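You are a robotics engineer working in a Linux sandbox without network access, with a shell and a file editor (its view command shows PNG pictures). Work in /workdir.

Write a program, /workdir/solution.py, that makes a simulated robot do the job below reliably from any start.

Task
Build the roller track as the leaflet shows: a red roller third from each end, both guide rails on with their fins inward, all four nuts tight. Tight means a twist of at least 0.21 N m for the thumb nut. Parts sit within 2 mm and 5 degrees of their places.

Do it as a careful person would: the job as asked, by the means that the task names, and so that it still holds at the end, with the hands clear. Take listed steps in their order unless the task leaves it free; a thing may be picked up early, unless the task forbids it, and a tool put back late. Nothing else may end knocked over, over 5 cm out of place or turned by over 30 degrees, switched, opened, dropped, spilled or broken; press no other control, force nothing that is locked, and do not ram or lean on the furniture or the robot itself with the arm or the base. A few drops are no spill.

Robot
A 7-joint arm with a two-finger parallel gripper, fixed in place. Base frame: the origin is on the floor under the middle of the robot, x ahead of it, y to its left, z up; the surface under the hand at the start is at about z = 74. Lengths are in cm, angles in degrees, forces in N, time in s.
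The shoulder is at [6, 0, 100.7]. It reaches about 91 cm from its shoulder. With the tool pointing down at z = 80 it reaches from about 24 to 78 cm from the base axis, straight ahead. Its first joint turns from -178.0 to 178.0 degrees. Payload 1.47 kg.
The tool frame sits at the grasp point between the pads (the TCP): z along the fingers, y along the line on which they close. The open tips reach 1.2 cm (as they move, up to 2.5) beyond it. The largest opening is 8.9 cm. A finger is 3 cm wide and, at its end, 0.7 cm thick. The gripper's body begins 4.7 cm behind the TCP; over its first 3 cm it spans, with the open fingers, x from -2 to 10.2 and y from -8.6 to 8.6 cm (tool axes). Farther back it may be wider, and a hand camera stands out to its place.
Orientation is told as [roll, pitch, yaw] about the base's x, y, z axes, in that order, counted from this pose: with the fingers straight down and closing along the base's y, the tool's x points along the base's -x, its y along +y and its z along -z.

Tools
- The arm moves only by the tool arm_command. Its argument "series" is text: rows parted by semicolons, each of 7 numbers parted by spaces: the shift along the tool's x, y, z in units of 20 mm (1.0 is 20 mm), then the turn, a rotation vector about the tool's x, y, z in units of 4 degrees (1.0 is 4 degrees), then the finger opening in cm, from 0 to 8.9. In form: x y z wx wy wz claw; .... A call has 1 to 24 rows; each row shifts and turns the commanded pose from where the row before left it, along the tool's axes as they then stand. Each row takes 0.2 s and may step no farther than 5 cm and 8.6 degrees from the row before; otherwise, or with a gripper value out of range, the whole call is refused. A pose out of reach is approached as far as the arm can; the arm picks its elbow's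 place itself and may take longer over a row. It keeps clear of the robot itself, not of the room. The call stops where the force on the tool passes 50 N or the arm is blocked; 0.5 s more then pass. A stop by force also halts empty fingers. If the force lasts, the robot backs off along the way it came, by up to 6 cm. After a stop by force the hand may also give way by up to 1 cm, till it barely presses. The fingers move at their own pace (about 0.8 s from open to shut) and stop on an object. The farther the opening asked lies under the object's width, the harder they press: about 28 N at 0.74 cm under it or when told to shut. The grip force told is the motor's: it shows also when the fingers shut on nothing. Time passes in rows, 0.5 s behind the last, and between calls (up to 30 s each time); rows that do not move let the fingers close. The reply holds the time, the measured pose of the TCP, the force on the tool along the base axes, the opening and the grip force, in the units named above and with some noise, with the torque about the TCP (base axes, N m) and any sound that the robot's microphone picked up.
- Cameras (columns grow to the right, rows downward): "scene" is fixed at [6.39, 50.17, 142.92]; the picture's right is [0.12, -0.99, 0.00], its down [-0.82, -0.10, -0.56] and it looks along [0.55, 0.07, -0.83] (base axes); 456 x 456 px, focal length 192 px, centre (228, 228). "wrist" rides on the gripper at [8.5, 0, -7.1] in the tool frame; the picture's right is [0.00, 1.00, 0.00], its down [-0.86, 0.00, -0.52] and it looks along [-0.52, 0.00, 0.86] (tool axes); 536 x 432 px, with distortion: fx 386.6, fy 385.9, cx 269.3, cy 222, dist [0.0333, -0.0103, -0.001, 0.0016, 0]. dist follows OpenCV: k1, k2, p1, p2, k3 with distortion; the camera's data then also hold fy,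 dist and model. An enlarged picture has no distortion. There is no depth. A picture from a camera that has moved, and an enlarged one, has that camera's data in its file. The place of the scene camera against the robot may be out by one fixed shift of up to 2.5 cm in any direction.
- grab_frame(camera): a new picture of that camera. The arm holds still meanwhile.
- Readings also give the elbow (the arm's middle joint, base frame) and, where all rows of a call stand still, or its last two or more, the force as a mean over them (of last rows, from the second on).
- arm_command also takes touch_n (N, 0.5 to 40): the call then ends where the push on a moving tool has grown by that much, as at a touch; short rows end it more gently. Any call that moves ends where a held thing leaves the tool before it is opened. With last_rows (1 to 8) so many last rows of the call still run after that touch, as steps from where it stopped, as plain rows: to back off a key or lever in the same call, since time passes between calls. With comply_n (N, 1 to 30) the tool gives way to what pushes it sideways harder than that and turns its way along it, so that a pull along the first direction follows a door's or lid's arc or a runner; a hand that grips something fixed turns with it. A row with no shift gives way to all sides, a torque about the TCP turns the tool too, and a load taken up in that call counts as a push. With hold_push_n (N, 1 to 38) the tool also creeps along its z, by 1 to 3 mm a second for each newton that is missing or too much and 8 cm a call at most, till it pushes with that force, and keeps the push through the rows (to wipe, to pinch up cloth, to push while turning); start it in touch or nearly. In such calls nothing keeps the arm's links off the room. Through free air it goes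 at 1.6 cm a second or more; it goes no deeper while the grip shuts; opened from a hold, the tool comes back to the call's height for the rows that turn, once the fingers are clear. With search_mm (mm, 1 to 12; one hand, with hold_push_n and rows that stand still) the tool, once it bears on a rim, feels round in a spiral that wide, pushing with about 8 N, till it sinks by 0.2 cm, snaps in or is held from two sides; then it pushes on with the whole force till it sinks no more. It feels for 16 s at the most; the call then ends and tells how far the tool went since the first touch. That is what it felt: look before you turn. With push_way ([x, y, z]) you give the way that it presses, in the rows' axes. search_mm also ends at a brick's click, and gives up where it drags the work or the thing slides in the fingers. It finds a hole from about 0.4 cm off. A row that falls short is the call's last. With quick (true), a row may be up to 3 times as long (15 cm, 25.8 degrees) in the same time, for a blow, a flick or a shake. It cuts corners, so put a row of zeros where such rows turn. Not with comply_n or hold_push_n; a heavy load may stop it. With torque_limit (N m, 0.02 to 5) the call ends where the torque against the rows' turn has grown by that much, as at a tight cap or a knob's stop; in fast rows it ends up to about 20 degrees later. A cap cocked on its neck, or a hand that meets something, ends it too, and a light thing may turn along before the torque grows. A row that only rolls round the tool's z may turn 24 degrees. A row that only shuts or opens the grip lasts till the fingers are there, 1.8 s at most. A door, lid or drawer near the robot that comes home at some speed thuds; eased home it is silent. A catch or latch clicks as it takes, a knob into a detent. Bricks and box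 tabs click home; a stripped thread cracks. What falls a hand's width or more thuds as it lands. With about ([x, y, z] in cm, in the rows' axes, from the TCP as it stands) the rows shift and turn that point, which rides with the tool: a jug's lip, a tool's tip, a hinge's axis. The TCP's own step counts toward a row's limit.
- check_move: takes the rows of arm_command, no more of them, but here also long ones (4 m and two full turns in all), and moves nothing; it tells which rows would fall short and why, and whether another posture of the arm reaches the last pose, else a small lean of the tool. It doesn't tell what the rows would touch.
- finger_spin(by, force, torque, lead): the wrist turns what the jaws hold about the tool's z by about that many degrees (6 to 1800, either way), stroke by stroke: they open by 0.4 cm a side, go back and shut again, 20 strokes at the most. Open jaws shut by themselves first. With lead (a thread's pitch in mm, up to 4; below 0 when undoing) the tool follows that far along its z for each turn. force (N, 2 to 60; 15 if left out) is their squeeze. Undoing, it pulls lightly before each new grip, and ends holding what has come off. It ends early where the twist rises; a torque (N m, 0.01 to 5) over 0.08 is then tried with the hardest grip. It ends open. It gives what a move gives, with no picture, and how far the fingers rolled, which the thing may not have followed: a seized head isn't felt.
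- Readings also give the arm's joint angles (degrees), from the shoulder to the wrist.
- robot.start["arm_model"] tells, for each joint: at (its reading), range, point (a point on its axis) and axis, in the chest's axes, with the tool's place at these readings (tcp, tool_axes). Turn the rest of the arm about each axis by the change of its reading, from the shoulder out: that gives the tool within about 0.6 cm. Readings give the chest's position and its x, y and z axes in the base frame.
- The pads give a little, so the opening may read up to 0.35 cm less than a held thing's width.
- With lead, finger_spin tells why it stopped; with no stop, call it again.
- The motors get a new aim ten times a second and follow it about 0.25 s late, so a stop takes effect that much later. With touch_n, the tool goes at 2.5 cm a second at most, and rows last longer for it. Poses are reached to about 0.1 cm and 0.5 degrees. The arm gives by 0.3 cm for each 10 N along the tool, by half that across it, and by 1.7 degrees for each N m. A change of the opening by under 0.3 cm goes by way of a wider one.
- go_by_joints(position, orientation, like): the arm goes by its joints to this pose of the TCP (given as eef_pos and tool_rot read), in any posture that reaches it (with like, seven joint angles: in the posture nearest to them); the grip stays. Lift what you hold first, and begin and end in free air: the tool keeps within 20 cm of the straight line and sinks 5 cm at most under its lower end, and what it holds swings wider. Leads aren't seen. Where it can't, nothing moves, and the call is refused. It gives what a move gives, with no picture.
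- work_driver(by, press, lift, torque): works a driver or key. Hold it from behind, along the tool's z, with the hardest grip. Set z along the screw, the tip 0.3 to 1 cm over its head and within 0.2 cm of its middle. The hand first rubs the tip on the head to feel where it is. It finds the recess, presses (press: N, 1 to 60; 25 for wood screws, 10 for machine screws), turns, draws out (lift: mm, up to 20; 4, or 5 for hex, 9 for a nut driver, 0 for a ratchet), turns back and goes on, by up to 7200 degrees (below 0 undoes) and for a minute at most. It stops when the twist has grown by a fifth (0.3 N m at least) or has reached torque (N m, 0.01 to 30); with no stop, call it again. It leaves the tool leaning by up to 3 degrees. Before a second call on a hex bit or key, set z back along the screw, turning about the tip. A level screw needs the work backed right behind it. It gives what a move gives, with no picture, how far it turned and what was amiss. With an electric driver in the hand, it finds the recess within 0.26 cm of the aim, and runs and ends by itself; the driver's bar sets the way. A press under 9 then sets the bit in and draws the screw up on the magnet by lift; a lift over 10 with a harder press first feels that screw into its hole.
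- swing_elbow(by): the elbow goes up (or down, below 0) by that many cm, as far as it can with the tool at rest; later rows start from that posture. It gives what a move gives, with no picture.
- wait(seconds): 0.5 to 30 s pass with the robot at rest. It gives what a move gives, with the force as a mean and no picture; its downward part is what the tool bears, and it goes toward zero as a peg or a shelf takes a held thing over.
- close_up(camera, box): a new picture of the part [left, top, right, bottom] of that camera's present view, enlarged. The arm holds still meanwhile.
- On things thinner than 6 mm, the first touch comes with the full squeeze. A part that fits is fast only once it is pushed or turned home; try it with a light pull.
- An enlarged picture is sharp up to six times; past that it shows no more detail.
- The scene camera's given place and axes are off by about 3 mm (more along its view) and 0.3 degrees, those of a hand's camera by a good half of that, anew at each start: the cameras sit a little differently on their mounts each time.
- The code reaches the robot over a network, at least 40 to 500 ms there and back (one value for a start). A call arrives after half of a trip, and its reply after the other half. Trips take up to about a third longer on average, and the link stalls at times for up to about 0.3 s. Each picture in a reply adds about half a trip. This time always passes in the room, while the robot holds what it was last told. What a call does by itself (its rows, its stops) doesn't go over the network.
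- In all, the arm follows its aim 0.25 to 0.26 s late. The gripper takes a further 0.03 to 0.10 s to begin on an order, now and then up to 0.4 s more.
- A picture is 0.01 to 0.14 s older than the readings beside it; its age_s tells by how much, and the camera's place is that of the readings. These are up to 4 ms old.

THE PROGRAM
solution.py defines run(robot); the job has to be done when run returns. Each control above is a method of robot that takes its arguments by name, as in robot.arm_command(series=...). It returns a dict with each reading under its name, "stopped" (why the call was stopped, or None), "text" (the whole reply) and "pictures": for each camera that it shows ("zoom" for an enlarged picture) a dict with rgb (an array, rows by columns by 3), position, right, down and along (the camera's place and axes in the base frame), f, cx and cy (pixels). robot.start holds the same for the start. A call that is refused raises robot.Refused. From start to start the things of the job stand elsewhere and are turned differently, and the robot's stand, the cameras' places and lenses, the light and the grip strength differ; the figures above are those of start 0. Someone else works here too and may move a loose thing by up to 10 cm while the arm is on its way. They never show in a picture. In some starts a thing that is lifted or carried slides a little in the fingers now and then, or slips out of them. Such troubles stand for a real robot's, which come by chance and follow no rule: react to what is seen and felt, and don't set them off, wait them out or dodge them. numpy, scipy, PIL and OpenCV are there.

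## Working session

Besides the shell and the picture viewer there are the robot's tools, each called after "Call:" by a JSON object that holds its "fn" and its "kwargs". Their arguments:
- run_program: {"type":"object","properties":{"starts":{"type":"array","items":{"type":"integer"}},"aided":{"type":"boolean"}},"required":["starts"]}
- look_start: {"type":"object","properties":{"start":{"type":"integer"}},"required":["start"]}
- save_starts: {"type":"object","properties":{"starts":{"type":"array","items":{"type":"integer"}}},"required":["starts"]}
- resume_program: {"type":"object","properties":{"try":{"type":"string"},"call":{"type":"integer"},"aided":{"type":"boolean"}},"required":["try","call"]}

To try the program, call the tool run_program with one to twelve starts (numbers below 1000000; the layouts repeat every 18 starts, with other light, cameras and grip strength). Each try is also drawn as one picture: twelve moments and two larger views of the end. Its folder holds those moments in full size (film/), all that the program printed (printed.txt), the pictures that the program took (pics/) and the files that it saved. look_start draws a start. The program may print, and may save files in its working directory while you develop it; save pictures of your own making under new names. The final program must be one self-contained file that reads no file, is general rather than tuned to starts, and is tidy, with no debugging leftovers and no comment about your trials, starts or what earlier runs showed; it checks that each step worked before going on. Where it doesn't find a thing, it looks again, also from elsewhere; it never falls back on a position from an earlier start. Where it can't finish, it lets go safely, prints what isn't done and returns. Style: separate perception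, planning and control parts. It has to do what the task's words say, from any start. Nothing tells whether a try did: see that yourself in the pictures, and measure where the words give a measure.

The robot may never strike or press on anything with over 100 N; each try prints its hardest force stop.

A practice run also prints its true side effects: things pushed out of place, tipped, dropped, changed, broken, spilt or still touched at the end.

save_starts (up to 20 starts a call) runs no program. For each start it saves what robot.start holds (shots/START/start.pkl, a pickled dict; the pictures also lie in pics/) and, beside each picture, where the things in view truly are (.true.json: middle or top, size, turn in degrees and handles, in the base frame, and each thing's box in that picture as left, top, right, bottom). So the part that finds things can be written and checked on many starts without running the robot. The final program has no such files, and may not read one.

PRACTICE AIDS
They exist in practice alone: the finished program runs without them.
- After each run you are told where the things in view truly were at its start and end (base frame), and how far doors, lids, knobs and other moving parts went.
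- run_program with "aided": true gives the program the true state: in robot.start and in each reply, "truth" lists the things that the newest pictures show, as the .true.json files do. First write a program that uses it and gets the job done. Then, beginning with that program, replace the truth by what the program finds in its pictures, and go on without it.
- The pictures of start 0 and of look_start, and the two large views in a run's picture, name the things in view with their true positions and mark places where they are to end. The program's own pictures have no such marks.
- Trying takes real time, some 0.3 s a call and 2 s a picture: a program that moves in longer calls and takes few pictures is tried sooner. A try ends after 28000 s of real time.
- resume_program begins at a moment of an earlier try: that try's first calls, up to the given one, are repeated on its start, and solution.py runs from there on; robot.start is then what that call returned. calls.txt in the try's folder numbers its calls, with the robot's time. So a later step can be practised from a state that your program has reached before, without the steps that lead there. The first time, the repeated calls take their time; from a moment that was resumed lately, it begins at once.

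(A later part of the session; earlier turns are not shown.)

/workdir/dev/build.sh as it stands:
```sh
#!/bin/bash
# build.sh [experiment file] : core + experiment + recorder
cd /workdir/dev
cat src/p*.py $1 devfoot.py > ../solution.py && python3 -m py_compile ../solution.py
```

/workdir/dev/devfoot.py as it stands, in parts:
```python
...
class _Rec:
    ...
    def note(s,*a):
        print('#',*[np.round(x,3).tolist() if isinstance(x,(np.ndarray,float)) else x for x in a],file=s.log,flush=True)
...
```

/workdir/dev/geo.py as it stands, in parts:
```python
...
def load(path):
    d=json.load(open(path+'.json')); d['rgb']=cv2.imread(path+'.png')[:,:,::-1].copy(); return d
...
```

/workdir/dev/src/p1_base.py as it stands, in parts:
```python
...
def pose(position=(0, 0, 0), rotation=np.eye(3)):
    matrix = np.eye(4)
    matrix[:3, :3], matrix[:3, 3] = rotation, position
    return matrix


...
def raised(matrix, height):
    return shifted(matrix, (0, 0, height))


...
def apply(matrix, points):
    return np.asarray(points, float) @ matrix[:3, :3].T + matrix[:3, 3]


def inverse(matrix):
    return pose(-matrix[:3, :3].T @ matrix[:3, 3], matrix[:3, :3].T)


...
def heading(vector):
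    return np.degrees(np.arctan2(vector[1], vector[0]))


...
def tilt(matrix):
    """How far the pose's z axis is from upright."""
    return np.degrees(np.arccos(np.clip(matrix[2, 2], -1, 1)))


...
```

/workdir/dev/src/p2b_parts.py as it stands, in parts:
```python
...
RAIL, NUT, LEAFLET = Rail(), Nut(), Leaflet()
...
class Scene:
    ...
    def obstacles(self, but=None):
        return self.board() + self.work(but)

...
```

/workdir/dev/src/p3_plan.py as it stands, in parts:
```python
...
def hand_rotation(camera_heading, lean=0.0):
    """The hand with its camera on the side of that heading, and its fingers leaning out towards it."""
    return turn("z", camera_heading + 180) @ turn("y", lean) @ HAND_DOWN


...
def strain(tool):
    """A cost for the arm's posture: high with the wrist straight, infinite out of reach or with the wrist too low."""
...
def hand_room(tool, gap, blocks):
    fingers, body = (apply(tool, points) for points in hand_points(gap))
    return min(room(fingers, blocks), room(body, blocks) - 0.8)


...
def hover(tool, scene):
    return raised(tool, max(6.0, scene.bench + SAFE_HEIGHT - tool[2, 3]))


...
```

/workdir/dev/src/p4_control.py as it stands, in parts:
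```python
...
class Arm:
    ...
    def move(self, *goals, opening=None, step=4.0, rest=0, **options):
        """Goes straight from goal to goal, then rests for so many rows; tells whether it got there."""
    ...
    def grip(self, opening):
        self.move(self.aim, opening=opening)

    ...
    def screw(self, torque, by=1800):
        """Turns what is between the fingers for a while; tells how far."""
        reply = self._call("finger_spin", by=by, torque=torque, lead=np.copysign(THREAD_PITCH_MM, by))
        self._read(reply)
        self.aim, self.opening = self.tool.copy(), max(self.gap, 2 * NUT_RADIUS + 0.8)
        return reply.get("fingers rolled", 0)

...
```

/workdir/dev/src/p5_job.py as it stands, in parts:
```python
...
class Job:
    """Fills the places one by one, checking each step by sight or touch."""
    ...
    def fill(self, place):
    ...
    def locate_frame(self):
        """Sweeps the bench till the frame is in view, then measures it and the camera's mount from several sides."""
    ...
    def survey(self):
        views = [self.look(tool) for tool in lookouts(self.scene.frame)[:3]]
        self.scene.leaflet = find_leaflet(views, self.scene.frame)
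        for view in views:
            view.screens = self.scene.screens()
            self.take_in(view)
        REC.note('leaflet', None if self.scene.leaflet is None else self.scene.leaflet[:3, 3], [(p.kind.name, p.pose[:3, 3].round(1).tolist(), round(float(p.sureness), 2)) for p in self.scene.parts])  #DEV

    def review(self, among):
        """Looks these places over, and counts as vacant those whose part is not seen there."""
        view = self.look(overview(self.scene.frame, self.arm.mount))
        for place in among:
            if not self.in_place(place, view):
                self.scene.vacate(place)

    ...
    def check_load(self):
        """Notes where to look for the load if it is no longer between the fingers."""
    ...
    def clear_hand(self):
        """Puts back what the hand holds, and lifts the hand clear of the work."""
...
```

```bash
cd /workdir/runs; grep -B9 -A32 "SETBACK" 016_start9/log.txt | cut -c1-230; grep -n "=====" 016_start*/log.txt | grep "near left nut"; for s in 0 1 9 17; do grep -B4 "===== near left nut 0" 016_start$s/log.txt | cut -c1-120; done
```

```text
# refit [73.035, 12.933, 73.982] nut [(0, np.float64(-0.03), np.float64(0.99), np.float64(1.21)), (180, np.float64(0.4), np.float64(0.93), np.float64(1.06))]
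# grasp [73.048, 12.935, 76.762] tw 0.0 lean 0.0 3.9 0.0 None
354 arm_co 5  t 1086.1 [72.86, 12.92, 84.46] [0.1, 0.0, -169.3] F [0.2, 0.4, 0.0] T [-0.03, -0.01, 0.02] g 3.87 0.0 J [18, 51, -12, 62, 10, 68, -4]  {'mean force': [0.08, 0.08, -0.37]}
355 arm_co 4  t 1087.7 [73.0, 12.86, 78.73] [0.1, 0.1, -169.3] F [0.9, -0.4, 0.3] T [-0.03, -0.01, -0.02] g 3.87 0.1 J [17, 55, -11, 64, 10, 61, -5]  
356 arm_co 2  t 1088.7 [72.99, 12.86, 78.73] [0.1, 0.0, -169.3] F [-0.3, 0.4, 0.6] T [0.0, -0.01, 0.01] g 3.87 0.1 J [17, 55, -11, 64, 10, 61, -5]  
357 arm_co 2  t 1089.7 [72.99, 12.95, 78.71] [0.1, 0.0, -169.3] F [0.9, 0.3, 0.0] T [0.0, 0.01, 0.01] g 3.87 0.0 J [18, 55, -11, 64, 10, 61, -4]  
358 arm_co 5 {'touch_n': 4} t 1091.3 [72.93, 12.96, 76.74] [0.1, 0.1, -169.3] F [0.1, 0.1, 0.1] T [0.03, 0.02, 0.0] g 3.87 0.0 J [17, 57, -11, 65, 10, 59, -5]  
359 arm_co 1  t 1092.5 [72.92, 12.96, 76.73] [0.1, 0.1, -168.8] F [0.1, 0.3, 0.1] T [0.0, -0.02, 0.02] g 2.79 28.3 J [17, 57, -11, 65, 10, 59, -5]  {'mean force': [0.16, 0.13, -0.05]}
360 arm_co 19  t 1096.3 [57.5, 24.28, 82.58] [-0.4, 0.2, -154.6] F [0.3, 0.8, 0.7] T [-0.09, 0.02, 0.0] g 0.01 22.6 J [33, 28, -9, 103, 6, 49, -4] stopped in row 16: the held thing left the tool; the commanded pose is now the meas
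# SETBACK the part slipped out of the fingers
361 arm_co 1  t 1097.4 [57.49, 24.12, 82.53] [-0.3, 0.1, -154.7] F [-0.1, -0.4, -0.1] T [-0.03, 0.01, 0.04] g 0.6 0.0 J [33, 28, -9, 103, 6, 49, -4]  {'mean force': [0.0, 0.21, -0.2]}
362 arm_co 4  t 1098.8 [57.54, 24.07, 88.51] [-0.3, 0.1, -154.7] F [0.2, -0.1, -0.1] T [0.01, -0.01, -0.02] g 0.6 0.1 J [33, 24, -10, 100, 5, 57, -4]  
# ===== far right nut 1
363 arm_co 7  t 1101.6 [52.98, 25.76, 92.84] [-0.1, 21.8, -151.2] F [-0.4, -0.3, 0.7] T [0.0, 0.0, 0.01] g 8.84 0.1 J [37, 2, -8, 129, 1, 27, -1]  {'mean force': [0.02, 0.2, 0.03]}
364 grab_frame {'camera': 'wrist'} 
365 arm_co 7  t 1105.2 [61.8, 19.51, 88.76] [0.2, 21.9, -160.3] F [0.0, -0.3, 0.5] T [-0.01, 0.02, 0.0] g 8.84 0.2 J [30, 16, -11, 119, 7, 24, -5]  {'mean force': [0.38, 0.06, -0.03]}
366 grab_frame {'camera': 'wrist'} 
# hint [63.161, 20.152, 74.012] 1.0 [([63.1, 20.2, 74.0], 0.98)]
367 arm_co 7  t 1108.1 [63.09, 20.1, 84.4] [0.0, -0.2, -160.3] F [0.0, 0.5, 0.4] T [0.0, 0.02, -0.03] g 8.84 0.0 J [27, 34, -10, 92, 7, 56, -4]  {'mean force': [0.11, -0.1, -0.12]}
368 grab_frame {'camera': 'wrist'} 
# refit [63.162, 20.178, 74.036] nut [(0, np.float64(0.02), np.float64(0.97), np.float64(1.12)), (180, np.float64(0.42), np.float64(0.97), np.float64(1.07))]
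# grasp [63.154, 20.176, 76.762] tw 0.0 lean 0.0 3.9 0.0 None
369 arm_co 5  t 1110.5 [63.18, 20.08, 84.4] [0.0, -0.2, -160.3] F [-0.3, 0.4, -0.4] T [-0.02, 0.0, -0.01] g 3.83 0.1 J [27, 34, -10, 91, 7, 56, -4]  {'mean force': [0.18, 0.03, 0.19]}
370 arm_co 4  t 1111.9 [63.22, 20.12, 78.71] [0.0, -0.2, -160.3] F [0.1, 0.6, -0.2] T [0.0, 0.03, 0.02] g 3.83 0.0 J [27, 39, -9, 93, 7, 49, -5]  
371 arm_co 2  t 1113.0 [63.21, 20.12, 78.7] [0.0, -0.2, -160.3] F [0.1, -0.3, 0.7] T [-0.02, -0.01, -0.03] g 3.83 0.0 J [27, 39, -9, 93, 7, 49, -5]  
372 arm_co 2  t 1114.0 [63.12, 20.13, 78.71] [0.0, -0.2, -160.8] F [-0.3, 1.1, -0.6] T [-0.01, 0.03, 0.03] g 3.83 0.2 J [27, 39, -9, 93, 8, 49, -4]  
373 arm_co 5 {'touch_n': 4} t 1115.6 [63.14, 20.0, 76.88] [0.0, -0.2, -160.8] F [0.7, -0.9, 0.1] T [0.01, 0.04, 0.02] g 3.83 0.0 J [26, 41, -9, 94, 8, 47, -5]  
374 arm_co 1  t 1116.8 [63.15, 20.01, 76.89] [0.1, 0.2, -160.9] F [1.1, 0.7, 0.6] T [0.01, -0.02, -0.01] g 2.78 27.7 J [27, 40, -9, 94, 8, 46, -4]  {'mean force': [0.14, -0.31, 0.64]}
375 arm_co 12  t 1120.0 [54.17, 26.39, 83.6] [0.0, -0.1, -151.3] F [0.7, -0.6, 0.1] T [-0.01, -0.02, -0.01] g 2.78 28.1 J [36, 24, -8, 108, 4, 48, -3]  {'mean force': [-0.24, 0.21, 0.11]}
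376 grab_frame {'camera': 'wrist'} 
# held nut [0.051, 0.079, 2.878] was [0.048, -0.0, 2.878] sup 0.964
377 arm_co 2  t 1121.2 [54.12, 26.41, 82.19] [0.0, -0.1, -151.3] F [-0.4, 0.5, 0.6] T [-0.02, -0.01, -0.02] g 2.78 28.3 J [36, 25, -8, 109, 4, 46, -3]  
378 arm_co 2  t 1122.3 [54.22, 26.4, 82.2] [0.0, -0.1, -150.8] F [-0.2, 0.2, -1.2] T [0.0, -0.02, 0.02] g 2.78 28.0 J [36, 26, -8, 108, 4, 46, -4]  
379 arm_co 2  t 1123.3 [54.2, 26.52, 82.19] [0.0, -0.1, -151.3] F [0.0, -0.4, -0.3] T [-0.01, 0.0, -0.01] g 2.78 28.0 J [36, 26, -8, 108, 4, 47, -3]  
# miss [[0.026, -0.008, 1.25]]
380 arm_co 11 {'touch_n': 3} t 1125.5 [54.16, 26.61, 81.61] [-0.1, 0.0, -151.3] F [-0.1, 1.2, 0.0] T [0.07, -0.01, 0.01] g 2.74 27.7 J [36, 26, -7, 108, 5, 46, -3] stopped in row 8: the force on the tool changed by as much as was 
# height 0.67 [-0.069, 0.033, 0.67]
# height 0.67 [-0.069, 0.033, 0.67]
381 finger 1 {'by': 1800, 'torque': 0.3, 'lead': np.float64(1.0)} t 1187.5 [54.19, 26.6, 81.26] [0.1, -0.5, 18.8] F [-0.1, -0.5, 0.5] T [-0.03, -0.01, -0.01] g 4.13 0.0 J [59, 30, -33, 108, 22, 47, 175]  {'mean force': [-0.03, -0.
382 arm_co 1  t 1188.3 [54.17, 26.54, 81.25] [0.3, 0.0, 18.8] F [-0.3, -0.5, 0.0] T [0.0, 0.03, 0.0] g 4.13 0.1 J [58, 31, -33, 108, 22, 48, 175]  
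383 finger 1 {'by': 1800, 'torque': 0.3, 'lead': np.float64(1.0)} t 1247.9 [54.18, 26.61, 81.1] [-0.2, 0.2, 18.1] F [-0.1, 0.4, 0.1] T [0.0, 0.0, 0.0] g 4.13 0.1 J [60, 31, -34, 108, 23, 48, 176]  {'mean force': [0.0, 0.01, -0.07]
384 arm_co 1  t 1248.7 [54.18, 26.61, 81.11] [-0.2, 0.2, 18.1] F [-0.7, -0.2, -0.2] T [-0.03, 0.01, 0.06] g 4.13 0.1 J [60, 31, -34, 108, 23, 48, 176]  
016_start0/log.txt:371:# ===== near left nut 0
016_start1/log.txt:370:# ===== near left nut 0
016_start17/log.txt:651:# ===== near left nut 0
016_start9/log.txt:405:# ===== near left nut 0
243 arm_co 7  t 460.1 [36.95, 37.28, 103.35] [0.1, 24.9, -134.7] F [0.2, 0.7, -0.4] T [-0.01, 0.0, -0.02] g 8.9 0.0 J [6
244 grab_frame {'camera': 'wrist'} 
# check near guide rail sup 0.974 off [0.073, 0.089, 0.287] True
# check far guide rail sup 0.963 off [0.007, 0.035, 0.348] True
# ===== near left nut 0
244 arm_co 7  t 464.0 [40.47, 33.5, 103.26] [0.2, 25.0, -134.6] F [-1.1, 0.7, -0.7] T [0.01, -0.01, -0.01] g 8.87 0.0 J 
245 grab_frame {'camera': 'wrist'} 
# check near guide rail sup 0.972 off [0.043, 0.24, 0.691] True
# check far guide rail sup 0.951 off [0.052, 0.035, 0.302] True
# ===== near left nut 0
271 arm_co 7  t 502.2 [37.18, 29.94, 103.39] [-0.2, 25.2, -135.2] F [-0.3, -0.3, 0.8] T [-0.02, 0.0, 0.0] g 8.85 0.0 J [
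272 grab_frame {'camera': 'wrist'} 
# check near guide rail sup 0.992 off [0.049, 0.1, 0.415] True
# check far guide rail sup 0.96 off [0.051, 0.008, 0.298] True
# ===== near left nut 0
457 arm_co 6  t 1058.0 [41.34, 34.25, 103.64] [0.4, 22.1, -135.4] F [0.9, -0.4, 0.2] T [0.0, -0.02, 0.0] g 8.89 0.0 J [2
458 grab_frame {'camera': 'wrist'} 
# check near guide rail sup 0.935 off [0.107, 0.147, 0.088] True
# check far guide rail sup 0.967 off [0.042, 0.032, 0.381] True
# ===== near left nut 0
```

```bash
cd /workdir/dev; python3 - <<'E'
import pickle,numpy as np
F={i:pickle.load(open(f'survey/scene{i}.pkl','rb'))[0][:2,3].round(2).tolist() for i in range(18)}
print(F)
open('x_head.py','w').write(f"\n\nLAYOUTS={F}\ndef layout(job): return min(LAYOUTS,key=lambda i:np.linalg.norm(job.scene.frame[:2,3]-LAYOUTS[i]))\n")
E
cat > x_body.py <<'E'
import random
DROPS={}; NOW=[None]
def HOOK(job,path):
    kind=job.load.kind; key=NOW[0]; n=DROPS.get(key,0)
    if n>=LIMIT.get(kind.name,0) or (kind is NUT and tilt(job.load.pose)>30): return
    DROPS[key]=n+1; arm=job.arm
    k=max(2,int(len(path)*random.uniform(0.25,1.0)))
    arm.move(*path[:k],step=2.1)
    rest=path[k:k+2] or [path[-1]]
    lean=0
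    if kind is NUT:
        lean=random.choice(LEANS_X)
        if lean:
            t=raised(pose(arm.aim[:3,3],hand_rotation(heading(arm.aim[:3,0]),lean)),2.0)
            if strain(t)<np.inf and hand_room(t,3,job.scene.obstacles())>0.5: arm.move(t); rest=[t]
    REC.note('DROP',kind.name,k,len(path),'lean',lean,apply(inverse(job.scene.frame),(arm.tool@job.held)[:3,3]))
    arm.move(*rest,step=2.1,opening=arm.gap+1.2)
    arm.grip(0)
    job.check_load()
def _tighten(self,place):
    self.arm.screw(0.3,500); self.arm.move(hover(self.arm.aim,self.scene),step=1.5)
Job.tighten=_tighten
_sip=seen_in_place
def seen_in_place(place,views):
    return _sip(place._replace(pose=raised(place.pose,0.5)) if place.kind is NUT else place,views)
def _build(self):
    global ATTEMPTS, LIMIT
    ATTEMPTS=5
    self.locate_frame(); self.survey()
    i=layout(self); random.seed(SEED+i); mode=MODES[i]
    if mode=='rollers': todo=self.stages[0]+self.stages[1][:5]; LIMIT={'red roller':1,'black roller':1}
    elif mode=='rails': todo=self.stages[2]; LIMIT={'rail':3}
    else: todo=self.stages[2]+self.stages[3]; LIMIT={'rail':mode=='both','nut':2}
    for place in todo:
        NOW[0]=place.name
        try: self.fill(place)
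        except Setback as s: print('GAVE UP',s); self.clear_hand()
    self.review(todo)
Job.build=_build
E
cat > x_cfg.py <<'E'
SEED=1; LEANS_X=(0,45,55,55); MODES={2:'rollers',3:'nuts',8:'both',15:'rollers'}
E
cat x_head.py x_cfg.py x_body.py > x_drop.py; ./build.sh x_drop.py
```

```text
{0: [38.72, 38.87], 1: [42.24, 35.29], 2: [44.79, -4.88], 3: [45.78, 24.8], 4: [46.06, 31.76], 5: [27.89, 42.27], 6: [50.21, 0.15], 7: [49.28, 35.38], 8: [42.23, 35.37], 9: [39.05, 31.74], 10: [42.41, 35.04], 11: [49.49, 35.59], 12: [45.8, 31.72], 13: [42.3, 28.25], 14: [42.15, 42.24], 15: [54.72, -5.02], 16: [42.25, 35.28], 17: [45.99, 38.78]}
```

Call:
{"fn": "run_program", "kwargs": {"starts": [2,3,8,15]}}

```text
start 2: the program ran to its end; ended at 1394 s after 427 calls; force stops 0; side effects: none; picture: runs/017_start2/film.png
truly, at the start (base frame, cm): roller middle [39.8, 27.8, 75.6], turned -89.0 degrees; roller middle [39.8, 24.5, 75.6], turned -89.0 degrees; brake roller middle [39.9, 14.6, 75.6], turned -89.0 degrees; roller middle [39.8, 21.2, 75.6], turned -89.0 degrees; roller middle [39.9, 17.9, 75.6], turned -89.0 degrees; roller middle [34.5, -30.2, 75.6], turned -92.0 degrees; roller middle [34.4, -33.4, 75.6], turned -92.0 degrees; brake roller middle [34.6, -26.9, 75.6], turned -92.0 degrees; roller middle [34.2, -36.7, 75.6], turned -92.0 degrees; roller middle [34.1, -40.1, 75.6], turned -92.0 degrees; guide rail middle [56.2, -4.5, 75.1], turned -83.0 degrees; guide rail middle [62.7, -5.0, 75.1], turned 90.0 degrees; thumb nut middle [55.4, 24.4, 74.7], turned 31.0 degrees; thumb nut middle [53.9, 19.1, 74.7], turned 100.0 degrees; thumb nut middle [44.8, -29.0, 74.7], turned -120.0 degrees; thumb nut middle [61.4, -44.3, 74.7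], turned -136.0 degrees
truly, at the end (base frame, cm): roller middle [44.8, 4.1, 76.8], turned -90.0 degrees; brake roller middle [40.7, 12.3, 74.7], turned -89.0 degrees; roller middle [44.8, -3.7, 76.8], turned 90.0 degrees; roller middle [44.8, -6.3, 76.8], turned -90.0 degrees; roller middle [44.9, -1.1, 76.8], turned -90.0 degrees; brake roller middle [44.9, 1.5, 76.8], turned -90.0 degrees; roller middle [44.8, -8.9, 76.8], turned -90.0 degrees; roller middle [34.1, -39.8, 75.6], turned -93.0 degrees; guide rail middle [56.2, -4.5, 75.1], turned -83.0 degrees; guide rail middle [62.7, -5.0, 75.1], turned 90.0 degrees; thumb nut middle [44.8, -29.0, 74.7], turned -120.0 degrees; thumb nut middle [61.4, -44.3, 74.7], turned -136.0 degrees; roller rest middle [34.4, -33.2, 74.9], turned -93.0 degrees; roller rest middle [39.9, 21.6, 74.9], turned -89.0 degrees; leaflet middle [79.5, 5.6, 87.3], turned -78.0 degrees
red roller in slot 3: the part slipped out of the fingers
red roller in slot 8: no loose red roller is to be seen
red roller in slot 8: no loose red roller is to be seen
red roller in slot 8: no loose red roller is to be seen
red roller in slot 8: no loose red roller is to be seen
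red roller in slot 8: no loose red roller is to be seen
GAVE UP gave up on the red roller in slot 8
black roller in slot 5: the part slipped out of the fingers
black roller in slot 6: the part slipped out of the fingers
black roller in slot 4: the part slipped out of the fingers
black roller in slot 4: the part slipped out of the fingers
black roller in slot 7: the part slipped out of the fingers
black roller in slot 2: the part slipped out of the fingers
Not done: red roller in slot 8, black roller in slot 9, black roller in slot 1, black roller in slot 10, near guide rail, far guide rail, near left nut, near right nut, far left nut, far right nut.

start 3: the program ran to its end; ended at 1381 s after 610 calls; force stops 0; side effects: none; picture: runs/017_start3/film.png
truly, at the start (base frame, cm): roller middle [20.8, 45.0, 75.6], turned -36.0 degrees; roller middle [23.5, 43.1, 75.6], turned -36.0 degrees; brake roller middle [31.5, 37.3, 75.6], turned -36.0 degrees; roller middle [26.1, 41.2, 75.6], turned -36.0 degrees; roller middle [28.8, 39.3, 75.6], turned -36.0 degrees; roller middle [58.3, 1.1, 75.6], turned -59.0 degrees; roller middle [59.9, -1.6, 75.6], turned -59.0 degrees; brake roller middle [56.6, 4.0, 75.6], turned -59.0 degrees; roller middle [61.6, -4.5, 75.6], turned -59.0 degrees; roller middle [63.3, -7.4, 75.6], turned -59.0 degrees; guide rail middle [54.0, 31.3, 75.1], turned -45.0 degrees; guide rail middle [59.2, 34.9, 75.1], turned 139.0 degrees; thumb nut middle [49.4, 53.1, 74.7], turned -143.0 degrees; thumb nut middle [33.4, 57.9, 74.7], turned 15.0 degrees; thumb nut middle [72.8, 19.4, 74.7], turned -154.0 degrees; thumb nut middle [80.0, 10.4, 74.7], turned 35.0 degrees
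truly, at the end (base frame, cm): roller middle [20.8, 45.0, 75.6], turned -36.0 degrees; roller middle [23.5, 43.1, 75.6], turned -36.0 degrees; brake roller middle [31.5, 37.3, 75.6], turned -36.0 degrees; roller middle [26.1, 41.2, 75.6], turned -36.0 degrees; roller middle [28.8, 39.3, 75.6], turned -36.0 degrees; roller middle [58.3, 1.1, 75.6], turned -59.0 degrees; roller middle [59.9, -1.6, 75.6], turned -59.0 degrees; brake roller middle [56.6, 4.0, 75.6], turned -59.0 degrees; roller middle [61.6, -4.5, 75.6], turned -59.0 degrees; roller middle [63.3, -7.4, 75.6], turned -59.0 degrees; guide rail middle [50.8, 29.5, 78.8], turned -45.0 degrees; guide rail middle [40.8, 19.7, 78.8], turned 135.0 degrees; thumb nut middle [30.4, 29.7, 79.3], turned 30.0 degrees; thumb nut middle [61.2, 19.5, 79.3], turned -137.0 degrees; thumb nut middle [40.7, 40.0, 79.3], turned 104.0 degrees; thumb nut middle [50.9, 9.2, 79.3], turned -82.0 degrees
near left nut: the part slipped out of the fingers
near left nut: the part slipped out of the fingers
near right nut: the fingers did not close on the part
near right nut: the part slipped out of the fingers
near right nut: the part slipped out of the fingers
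far left nut: the part slipped out of the fingers
far left nut: the part slipped out of the fingers
far right nut: the part slipped out of the fingers
far right nut: the part slipped out of the fingers
Not done: red roller in slot 3, red roller in slot 8, black roller in slot 5, black roller in slot 6, black roller in slot 4, black roller in slot 7, black roller in slot 2, black roller in slot 9, black roller in slot 1, black roller in slot 10.

start 8: the program crashed; ended at 43 s after 22 calls; force stops 0; side effects: none; picture: runs/017_start8/film.png
truly, at the start (base frame, cm): roller middle [16.2, 55.3, 75.6], turned -48.0 degrees; roller middle [18.4, 52.8, 75.6], turned -48.0 degrees; brake roller middle [25.0, 45.4, 75.6], turned -48.0 degrees; roller middle [20.6, 50.4, 75.6], turned -48.0 degrees; roller middle [22.8, 47.9, 75.6], turned -48.0 degrees; roller middle [56.5, 16.6, 75.6], turned -54.0 degrees; roller middle [58.3, 14.0, 75.6], turned -54.0 degrees; brake roller middle [54.5, 19.3, 75.6], turned -54.0 degrees; roller middle [60.3, 11.3, 75.6], turned -54.0 degrees; roller middle [62.3, 8.6, 75.6], turned -54.0 degrees; guide rail middle [52.4, 43.7, 75.1], turned -41.0 degrees; guide rail middle [58.3, 46.7, 75.1], turned 134.0 degrees; thumb nut middle [36.2, 56.2, 74.7], turned -131.0 degrees; thumb nut middle [41.4, 74.6, 74.7], turned 62.0 degrees; thumb nut middle [64.9, 26.9, 74.7], turned 42.0 degrees; thumb nut middle [76.6, 33.8, 74.7], turned -100.0 degrees
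truly, at the end (base frame, cm): roller middle [16.2, 55.3, 75.6], turned -48.0 degrees; roller middle [18.4, 52.8, 75.6], turned -48.0 degrees; brake roller middle [25.0, 45.4, 75.6], turned -48.0 degrees; roller middle [20.6, 50.4, 75.6], turned -48.0 degrees; roller middle [22.8, 47.9, 75.6], turned -48.0 degrees; roller middle [56.5, 16.6, 75.6], turned -54.0 degrees; roller middle [58.3, 14.0, 75.6], turned -54.0 degrees; brake roller middle [54.5, 19.3, 75.6], turned -54.0 degrees; roller middle [60.3, 11.3, 75.6], turned -54.0 degrees; roller middle [62.3, 8.6, 75.6], turned -54.0 degrees; guide rail middle [52.4, 43.7, 75.1], turned -41.0 degrees; guide rail middle [58.3, 46.7, 75.1], turned 134.0 degrees; thumb nut middle [36.2, 56.2, 74.7], turned -131.0 degrees; thumb nut middle [41.4, 74.6, 74.7], turned 62.0 degrees; thumb nut middle [64.9, 26.9, 74.7], turned 42.0 degrees; thumb nut middle [76.6, 33.8, 74.7], turned -100.0 degrees
Traceback (most recent call last):
  File "solution.py", line 1986, in run
    _run(REC)
    ~~~~^^^^^
  File "solution.py", line 1906, in run
    step()
    ~~~~^^
  File "solution.py", line 1944, in _build
    i=layout(self); random.seed(SEED+i); mode=MODES[i]
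                                              ~~~~~^^^
KeyError: 16

start 15: the program ran to its end; ended at 718 s after 295 calls; force stops 0; side effects: none; picture: runs/017_start15/film.png
truly, at the start (base frame, cm): roller middle [44.5, 28.4, 75.6], turned -87.0 degrees; roller middle [44.7, 25.1, 75.6], turned -87.0 degrees; brake roller middle [45.3, 15.2, 75.6], turned -87.0 degrees; roller middle [44.9, 21.8, 75.6], turned -87.0 degrees; roller middle [45.1, 18.5, 75.6], turned -87.0 degrees; roller middle [45.7, -29.2, 75.6], turned -62.0 degrees; roller middle [47.2, -32.0, 75.6], turned -62.0 degrees; brake roller middle [44.1, -26.3, 75.6], turned -62.0 degrees; roller middle [48.7, -34.9, 75.6], turned -62.0 degrees; roller middle [50.3, -37.9, 75.6], turned -62.0 degrees; guide rail middle [65.6, -8.1, 75.1], turned -90.0 degrees; guide rail middle [70.5, -7.3, 75.1], turned 88.0 degrees; thumb nut middle [60.7, 14.1, 74.7], turned 3.0 degrees; thumb nut middle [67.6, -29.8, 74.7], turned 44.0 degrees; thumb nut middle [65.6, -43.6, 74.7], turned -142.0 degrees; roller rest middle [47.2, -32.1, 74.9], turned -62.0 degrees
truly, at the end (base frame, cm): roller middle [54.9, 4.1, 76.8], turned -90.0 degrees; roller middle [54.9, -8.9, 76.8], turned -90.0 degrees; brake roller middle [54.8, -11.5, 76.8], turned 90.0 degrees; roller middle [53.4, -2.8, 77.8], turned -81.0 degrees; roller middle [54.8, -1.1, 76.8], turned -90.0 degrees; roller middle [54.8, -3.7, 76.8], turned -90.0 degrees; roller middle [54.8, -6.3, 76.8], turned -90.0 degrees; brake roller middle [54.8, 1.5, 76.8], turned -90.0 degrees; roller middle [48.8, -35.0, 75.6], turned -62.0 degrees; roller middle [50.4, -38.0, 75.6], turned -62.0 degrees; guide rail middle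 [65.6, -8.1, 75.1], turned -90.0 degrees; guide rail middle [70.5, -7.3, 75.1], turned 88.0 degrees; thumb nut middle [60.7, 14.1, 74.7], turned 3.0 degrees; thumb nut middle [67.6, -29.8, 74.7], turned 44.0 degrees; thumb nut middle [65.6, -43.6, 74.7], turned -142.0 degrees; roller rest middle [47.3, -32.2, 74.9], turned -62.0 degrees
red roller in slot 3: the part slipped out of the fingers
red roller in slot 8: the part slipped out of the fingers
black roller in slot 5: the part slipped out of the fingers
black roller in slot 6: the part slipped out of the fingers
black roller in slot 4: the part slipped out of the fingers
black roller in slot 7: the part slipped out of the fingers
black roller in slot 2: the part slipped out of the fingers
Not done: black roller in slot 9, black roller in slot 1, black roller in slot 10, near guide rail, far guide rail, near left nut, near right nut, far left nut, far right nut.
```

```bash
cd /workdir/runs; grep -E "^#|grab_frame" 017_start2/log.txt | awk '/grab_frame/{n=$1;next}{print n,$0}' | cut -c1-200 | head -60
```

```text
19 # frame [44.774, -4.971, 74.037] -89.964 [0.089, -0.024, -0.474, -0.057, 0.022, 0.079, 0.385, 0.035, 0.061, 0.037] 0.96
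25 # leaflet [70.181, 3.809, 74.037] [('rail', [62.4, -4.9, 74.0], 0.98), ('rail', [56.5, -4.4, 74.0], 0.92), ('red roller', [39.9, 14.7, 75.6], 0.97), ('black roller', [39.9, 18.0, 75.6], 0.97), ('bl
25 # ===== red roller in slot 3 0
27 # hint [39.946, 14.69, 75.637] 0.973 [([39.9, 14.7, 75.6], 0.97)]
29 # refit [39.863, 14.648, 75.428] tilt 0.094 dev 0.218
29 # grasp [39.881, 14.653, 77.537] tw -22.809 lean 0.0 1.9 1.109 None
29 # DROP red roller 3 9 lean 0 [-17.798, -4.135, 6.99]
29 # SETBACK the part slipped out of the fingers
29 # ===== red roller in slot 3 1
43 # hint [41.938, 9.134, 74.715] 1.0 []
45 # hint [34.358, -26.81, 75.637] 0.973 [([34.8, -26.9, 75.6], 0.98)]
47 # refit [34.674, -26.902, 75.832] tilt 0.303 dev 0.225
47 # grasp [34.643, -26.897, 77.537] tw 40.948 lean 0.0 1.9 1.27 None
53 # held red roller [-0.058, -0.023, 1.913] was [0.017, -0.0, 1.913] sup 1.0
53 #    free [-0.014, -0.025, 1.777] rot [0.0, 0.299, -0.138] sup 1.0 dev 0.171
53 # miss [[-5.608, 0.047, 1.36], [5.692, 0.04, 1.36]]
53 # height -0.02 [[-5.598, -0.033, -0.02], [5.702, -0.04, -0.02]]
59 # check red roller in slot 3 1 sup 0.894 off [0.046, 0.02, 0.125] True
59 # ===== red roller in slot 8 0
71 # hint [44.68, 0.337, 78.315] 0.847 []
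85 # SETBACK no loose red roller is to be seen
85 # ===== red roller in slot 8 1
93 # hint [45.946, 1.31, 78.315] 0.949 [([45.7, 1.5, 75.6], 0.85)]
95 # refit [46.3, 1.514, 76.704] tilt 0.711 dev 1.137
100 # refit [45.02, 1.565, 75.368] tilt 0.471 dev 0.315
100 # moved
106 # hint [40.351, 12.606, 75.637] 0.958 []
126 # hint [38.316, 7.765, 74.792] 0.266 [([40.4, 12.3, 75.6], 0.96)]
128 # hint [40.449, 12.29, 75.637] 0.958 []
128 # SETBACK no loose red roller is to be seen
128 # ===== red roller in slot 8 2
154 # SETBACK no loose red roller is to be seen
154 # ===== red roller in slot 8 3
172 # hint [40.731, 13.168, 76.933] 0.915 []
182 # SETBACK no loose red roller is to be seen
182 # ===== red roller in slot 8 4
208 # SETBACK no loose red roller is to be seen
208 # ===== black roller in slot 5 0
210 # hint [39.872, 18.067, 75.637] 0.979 [([39.8, 18.1, 75.6], 0.96), ([39.7, 28.0, 75.6], 0.96), ([39.7, 24.7, 75.6], 0.97), ([39.8, 21.4, 75.6], 0.97)]
212 # refit [39.845, 18.035, 75.538] tilt 1.179 dev 0.215
212 # grasp [39.863, 18.038, 77.537] tw -27.361 lean 0.0 1.9 1.12 None
212 # DROP black roller 9 14 lean 0 [-10.601, -2.005, 7.01]
212 # SETBACK the part slipped out of the fingers
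212 # ===== black roller in slot 5 1
228 # hint [43.592, 1.86, 74.731] 1.0 [([42.7, 8.1, 76.9], 0.91)]
230 # hint [42.687, 8.072, 76.897] 0.906 [([39.8, 24.8, 75.6], 1.0), ([39.8, 21.4, 75.6], 0.8), ([42.8, 8.1, 78.3], 0.84)]
232 # refit [42.826, 7.99, 76.966] tilt 19.539 dev 3.235
237 # refit [42.822, 7.997, 76.995] tilt 19.258 dev 3.237
237 # grasp [43.445, 7.929, 78.788] tw -18.716 lean 19.258 2.4 0.022 None
243 # held black roller [-0.017, -0.051, 1.948] was [-0.043, -0.0, 1.948] sup 1.0
243 #    free [0.014, -0.055, 1.837] rot [0.0, 0.07, 0.002] sup 1.0 dev 0.122
243 # miss [[5.717, 0.03, 1.369], [-5.583, -0.002, 1.341]]
243 # height -0.025 [[5.697, -0.01, -0.011], [-5.603, -0.042, -0.039]]
250 # check black roller in slot 5 1 sup 0.832 off [0.015, 0.015, 0.138] True
250 # ===== black roller in slot 6 0
252 # hint [34.478, -30.074, 75.637] 1.0 [([34.5, -30.1, 75.6], 0.96), ([34.2, -36.6, 75.6], 0.98), ([34.1, -40.0, 75.6], 0.99), ([34.4, -33.3, 75.6], 0.98)]
254 # refit [34.478, -30.106, 75.631] tilt 0.397 dev 0.045
254 # grasp [34.478, -30.107, 77.537] tw 44.373 lean 0.0 1.9 1.474 None
254 # DROP black roller 7 15 lean 0 [15.853, -6.437, 7.08]
254 # SETBACK the part slipped out of the fingers
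```

```bash
cd /workdir/runs; grep -E "^#|grab_frame" 017_start15/log.txt | awk '/grab_frame/{n=$1;next}{print n,$0}' | grep -vE "held|free|miss|check" | cut -c1-200 | head -120
```

```text
13 # frame [54.868, -5.024, 74.025] -89.928 [0.086, 0.152, 0.27, -0.053, 0.064, -0.114, -0.235, 0.071, -0.081, 0.041] 0.966
19 # leaflet [77.795, 8.669, 74.025] [('rail', [66.1, -7.9, 73.9], 0.88), ('rail', [70.4, -7.3, 74.0], 0.86), ('red roller', [45.4, 15.2, 75.6], 0.99), ('black roller', [45.2, 18.5, 75.6], 0.99), ('bl
19 # ===== red roller in slot 3 0
21 # hint [45.38, 15.202, 75.625] 0.986 [([45.3, 15.2, 75.6], 0.98)]
23 # refit [45.321, 15.225, 75.54] tilt 1.495 dev 0.232
23 # grasp [45.319, 15.225, 77.525] tw -18.009 lean 0.0 1.9 1.143 None
23 # DROP red roller 5 11 lean 0 [-15.692, -6.286, 6.99]
23 # SETBACK the part slipped out of the fingers
23 # ===== red roller in slot 3 1
37 # hint [50.667, 7.655, 74.703] 1.0 [([48.3, 14.5, 75.6], 0.87)]
39 # hint [44.333, -26.218, 75.625] 0.986 [([44.2, -26.3, 75.6], 0.96)]
41 # refit [44.151, -26.31, 75.551] tilt 0.581 dev 0.131
41 # grasp [44.154, -26.313, 77.525] tw 62.919 lean 0.0 1.9 1.32 None
47 # height -0.02 [[-5.695, 0.025, -0.01], [5.605, -0.009, -0.03]]
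54 # ===== red roller in slot 8 0
56 # hint [48.294, 14.526, 75.625] 0.873 [([48.7, 14.4, 75.6], 0.89)]
58 # refit [48.32, 14.557, 75.237] tilt 0.244 dev 0.411
58 # grasp [48.392, 14.536, 77.525] tw -46.022 lean 0.0 2.4 0.131 None
58 # DROP red roller 9 16 lean 0 [-6.52, -3.064, 5.44]
58 # SETBACK the part slipped out of the fingers
58 # ===== red roller in slot 8 1
71 # hint [52.66, -2.295, 74.703] 1.0 [([51.5, -3.4, 75.6], 0.71), ([56.1, 1.7, 75.6], 0.84)]
73 # hint [56.128, 1.7, 75.625] 0.844 [([51.7, -3.9, 75.6], 0.74), ([56.2, 1.4, 75.6], 0.84)]
75 # refit [56.982, 1.489, 76.733] tilt 1.47 dev 1.253
80 # refit [56.651, 1.464, 75.67] tilt 6.796 dev 0.715
80 # moved
82 # hint [51.66, -3.861, 75.625] 0.743 [([51.9, -3.5, 75.6], 0.72)]
84 # refit [52.075, -3.579, 76.75] tilt 14.825 dev 2.578
89 # refit [52.052, -3.558, 76.65] tilt 13.273 dev 2.327
89 # grasp [52.387, -3.837, 78.499] tw -35.553 lean 13.273 2.4 0.556 None
95 # height 0.181 [[5.619, 0.021, 0.213], [-5.68, -0.005, 0.15]]
102 # ===== black roller in slot 5 0
104 # hint [45.763, -29.223, 75.625] 0.963 [([48.8, -35.0, 75.6], 0.96), ([45.8, -29.3, 75.6], 0.98), ([50.5, -38.0, 75.6], 0.96), ([47.3, -32.1, 75.6], 0.99)]
106 # refit [45.765, -29.231, 75.512] tilt 0.695 dev 0.181
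106 # grasp [45.782, -29.226, 77.525] tw 64.583 lean 0.0 1.9 1.569 None
106 # DROP black roller 9 16 lean 0 [11.427, -4.561, 7.05]
106 # SETBACK the part slipped out of the fingers
106 # ===== black roller in slot 5 1
119 # hint [51.686, -12.782, 74.719] 1.0 [([51.7, -16.4, 77.0], 0.92)]
121 # hint [51.668, -16.437, 76.984] 0.924 [([51.7, -16.4, 76.9], 0.93)]
123 # refit [51.757, -16.415, 77.019] tilt 20.267 dev 3.369
128 # refit [51.733, -16.422, 77.039] tilt 19.893 dev 3.353
128 # grasp [52.376, -16.354, 78.826] tw 26.511 lean 19.893 2.4 1.767 None
134 # height 0.058 [[-5.569, -0.009, 0.077], [5.731, -0.023, 0.039]]
141 # ===== black roller in slot 6 0
143 # hint [47.293, -32.074, 75.625] 0.993 [([50.4, -38.0, 75.6], 0.99), ([48.8, -35.0, 75.6], 0.96), ([47.3, -32.1, 75.6], 0.99)]
145 # refit [47.301, -32.077, 75.661] tilt 0.262 dev 0.062
145 # grasp [47.296, -32.077, 77.525] tw 66.103 lean 0.0 1.9 1.402 None
145 # DROP black roller 9 16 lean 0 [14.257, -3.926, 6.83]
145 # SETBACK the part slipped out of the fingers
145 # ===== black roller in slot 6 1
158 # hint [52.262, -15.621, 74.719] 1.0 [([53.0, -24.6, 75.6], 0.97)]
160 # hint [53.016, -24.618, 75.625] 0.972 [([48.9, -35.1, 75.6], 0.93), ([50.5, -38.1, 75.6], 0.93), ([53.2, -24.2, 75.6], 0.94)]
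162 # refit [53.304, -24.109, 75.958] tilt 9.116 dev 1.23
167 # refit [53.313, -24.111, 76.016] tilt 8.653 dev 1.243
167 # grasp [53.504, -23.898, 77.894] tw 75.629 lean 8.653 2.4 0.353 None
173 # height -0.019 [[-5.724, 0.012, -0.014], [5.576, -0.002, -0.024]]
180 # ===== black roller in slot 4 0
182 # hint [44.924, 21.847, 75.625] 0.985 [([44.5, 28.4, 75.6], 0.97), ([45.1, 18.5, 75.6], 0.99), ([44.9, 21.8, 75.6], 0.99), ([44.7, 25.1, 75.6], 0.98)]
184 # refit [44.976, 21.856, 75.675] tilt 0.58 dev 0.107
184 # grasp [44.968, 21.855, 77.525] tw -25.929 lean 0.0 1.9 1.193 None
184 # DROP black roller 8 15 lean 0 [-16.235, -5.444, 7.02]
184 # SETBACK the part slipped out of the fingers
184 # ===== black roller in slot 4 1
198 # hint [50.995, 7.601, 74.719] 1.0 [([64.0, -1.2, 75.6], 0.34), ([48.7, 14.4, 75.6], 0.83)]
200 # hint [45.119, 18.541, 75.625] 0.985 [([44.5, 28.4, 75.6], 0.98), ([44.7, 25.1, 75.6], 0.99), ([45.1, 18.5, 75.6], 0.93), ([48.8, 14.4, 75.6], 0.96)]
202 # refit [45.114, 18.481, 75.604] tilt 0.686 dev 0.088
202 # grasp [48.122, 18.656, 77.525] tw -20.567 lean 0.0 2.4 2.588 None
208 # height 0.249 [[-5.694, 0.05, 0.23], [5.606, 0.017, 0.269]]
215 # ===== black roller in slot 7 0
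217 # hint [48.804, 14.417, 75.625] 0.956 [([48.9, 14.3, 75.6], 0.94), ([44.5, 28.3, 75.6], 0.96)]
219 # refit [48.751, 14.36, 75.228] tilt 0.114 dev 0.408
219 # grasp [48.826, 14.337, 77.525] tw -45.828 lean 0.0 2.4 0.13 None
219 # DROP black roller 11 15 lean 0 [-3.199, -1.764, 5.56]
219 # SETBACK the part slipped out of the fingers
219 # ===== black roller in slot 7 1
233 # hint [44.72, 25.087, 75.625] 0.985 [([44.8, 25.1, 75.6], 0.98), ([44.6, 28.4, 75.6], 0.98)]
235 # refit [44.807, 25.081, 75.732] tilt 1.727 dev 0.278
235 # grasp [44.807, 25.08, 77.525] tw -29.572 lean 0.0 1.9 1.233 None
243 # height 0.08 [[-5.578, 0.038, 0.09], [5.722, 0.004, 0.07]]
251 # ===== black roller in slot 2 0
253 # hint [44.577, 28.352, 75.625] 0.978 [([44.6, 28.4, 75.6], 0.97)]
255 # refit [44.591, 28.424, 75.62] tilt 1.02 dev 0.106
255 # grasp [44.6, 28.424, 77.525] tw -32.922 lean 0.0 2.4 0.067 None
255 # DROP black roller 7 16 lean 0 [-24.808, -6.621, 4.22]
255 # SETBACK the part slipped out of the fingers
255 # ===== black roller in slot 2 1
271 # hint [49.587, 16.312, 74.719] 1.0 [([47.8, 18.7, 75.6], 0.97)]
273 # hint [47.768, 18.745, 75.625] 0.972 [([47.8, 18.7, 75.6], 0.99)]
275 # refit [47.825, 18.732, 75.94] tilt 7.648 dev 1.069
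280 # refit [47.819, 18.709, 75.943] tilt 7.603 dev 1.067
280 # grasp [47.568, 18.698, 77.826] tw -21.571 lean 7.603 2.4 0.029 None
286 # height 0.058 [[-5.576, 0.062, 0.087], [5.724, 0.048, 0.028]]
```

```bash
cd /workdir/dev; cat t_show.py; python3 t_show.py 017_start2 '[41,43,106,126,128,172]' 1.3
```

```text
from common import *
run=sys.argv[1]; ns=eval(sys.argv[2]); sc=float(sys.argv[3]) if len(sys.argv)>3 else 1
ims=[]
for n in ns:
    s=pickle.load(open(f'../runs/{run}/p{n:04d}.pkl','rb'))
    im=cv2.resize(np.uint8(s['pic']['rgb'][:,:,::-1]),None,fx=sc,fy=sc,interpolation=cv2.INTER_CUBIC).copy()
    cv2.putText(im,str(n),(5,22),0,0.7,(0,0,255),2); ims.append(im)
tile(ims,3 if sc<1.3 else 2)
```

View /workdir/dev/v.png

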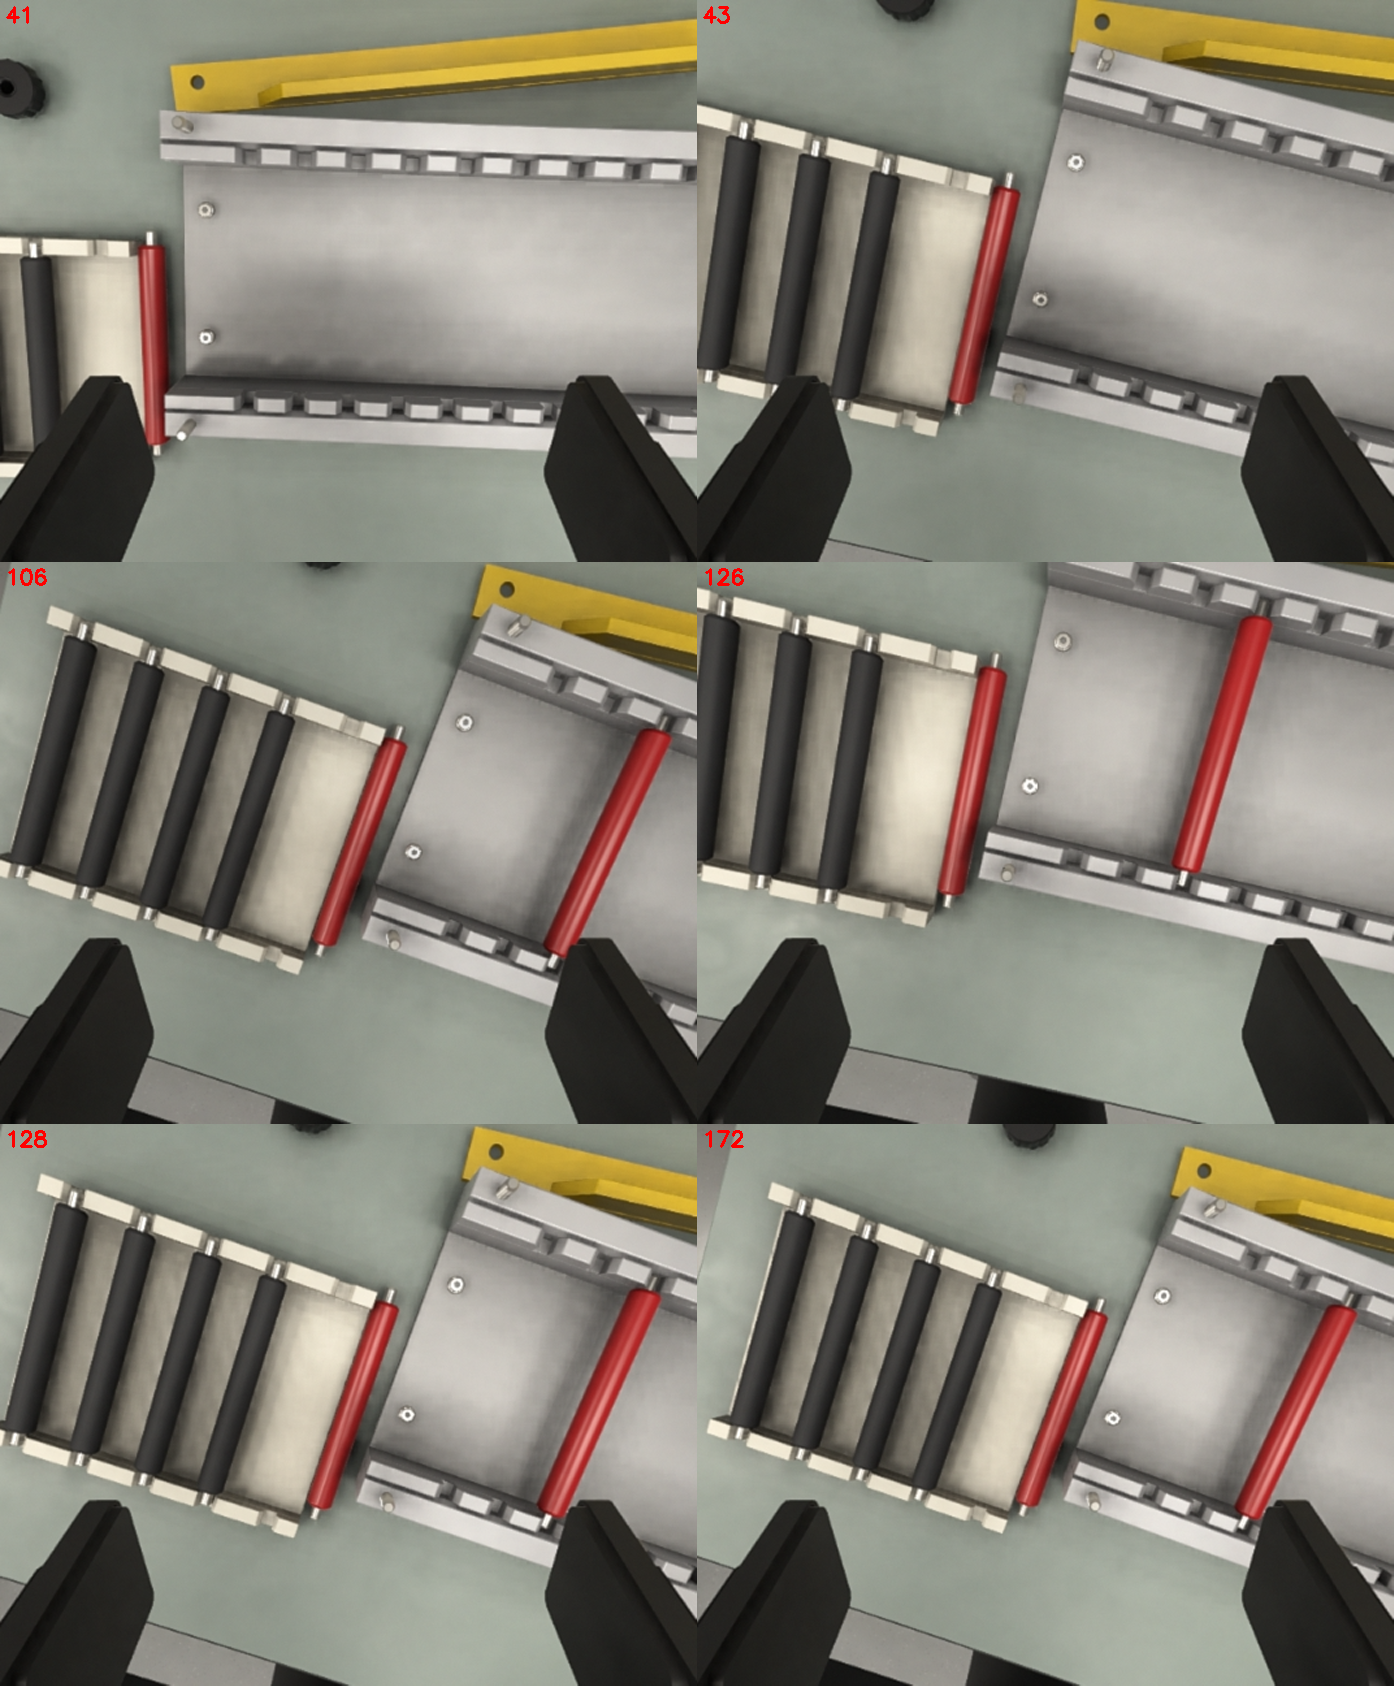

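```bash
cd /workdir/dev; ls ../runs/017_start15/p02[2-9]*.pkl | xargs -n1 basename | tr '\n' ' '; python3 t_show.py 017_start15 '[231,233,250,269,293,295]' 1.3 || true
```

```text
p0231.pkl p0233.pkl p0235.pkl p0243.pkl p0251.pkl p0253.pkl p0255.pkl p0267.pkl p0271.pkl p0273.pkl p0275.pkl p0277.pkl p0280.pkl p0286.pkl p0293.pkl p0295.pkl Traceback (most recent call last):
  File "/workdir/dev/t_show.py", line 5, in <module>
    s=pickle.load(open(f'../runs/{run}/p{n:04d}.pkl','rb'))
                  ~~~~^^^^^^^^^^^^^^^^^^^^^^^^^^^^^^^^^^^^
FileNotFoundError: [Errno 2] No such file or directory: '../runs/017_start15/p0250.pkl'
```

```bash
cd /workdir/dev; python3 t_show.py 017_start15 '[231,233,251,267,71,295]' 1.3
```

```text
(no output)
```

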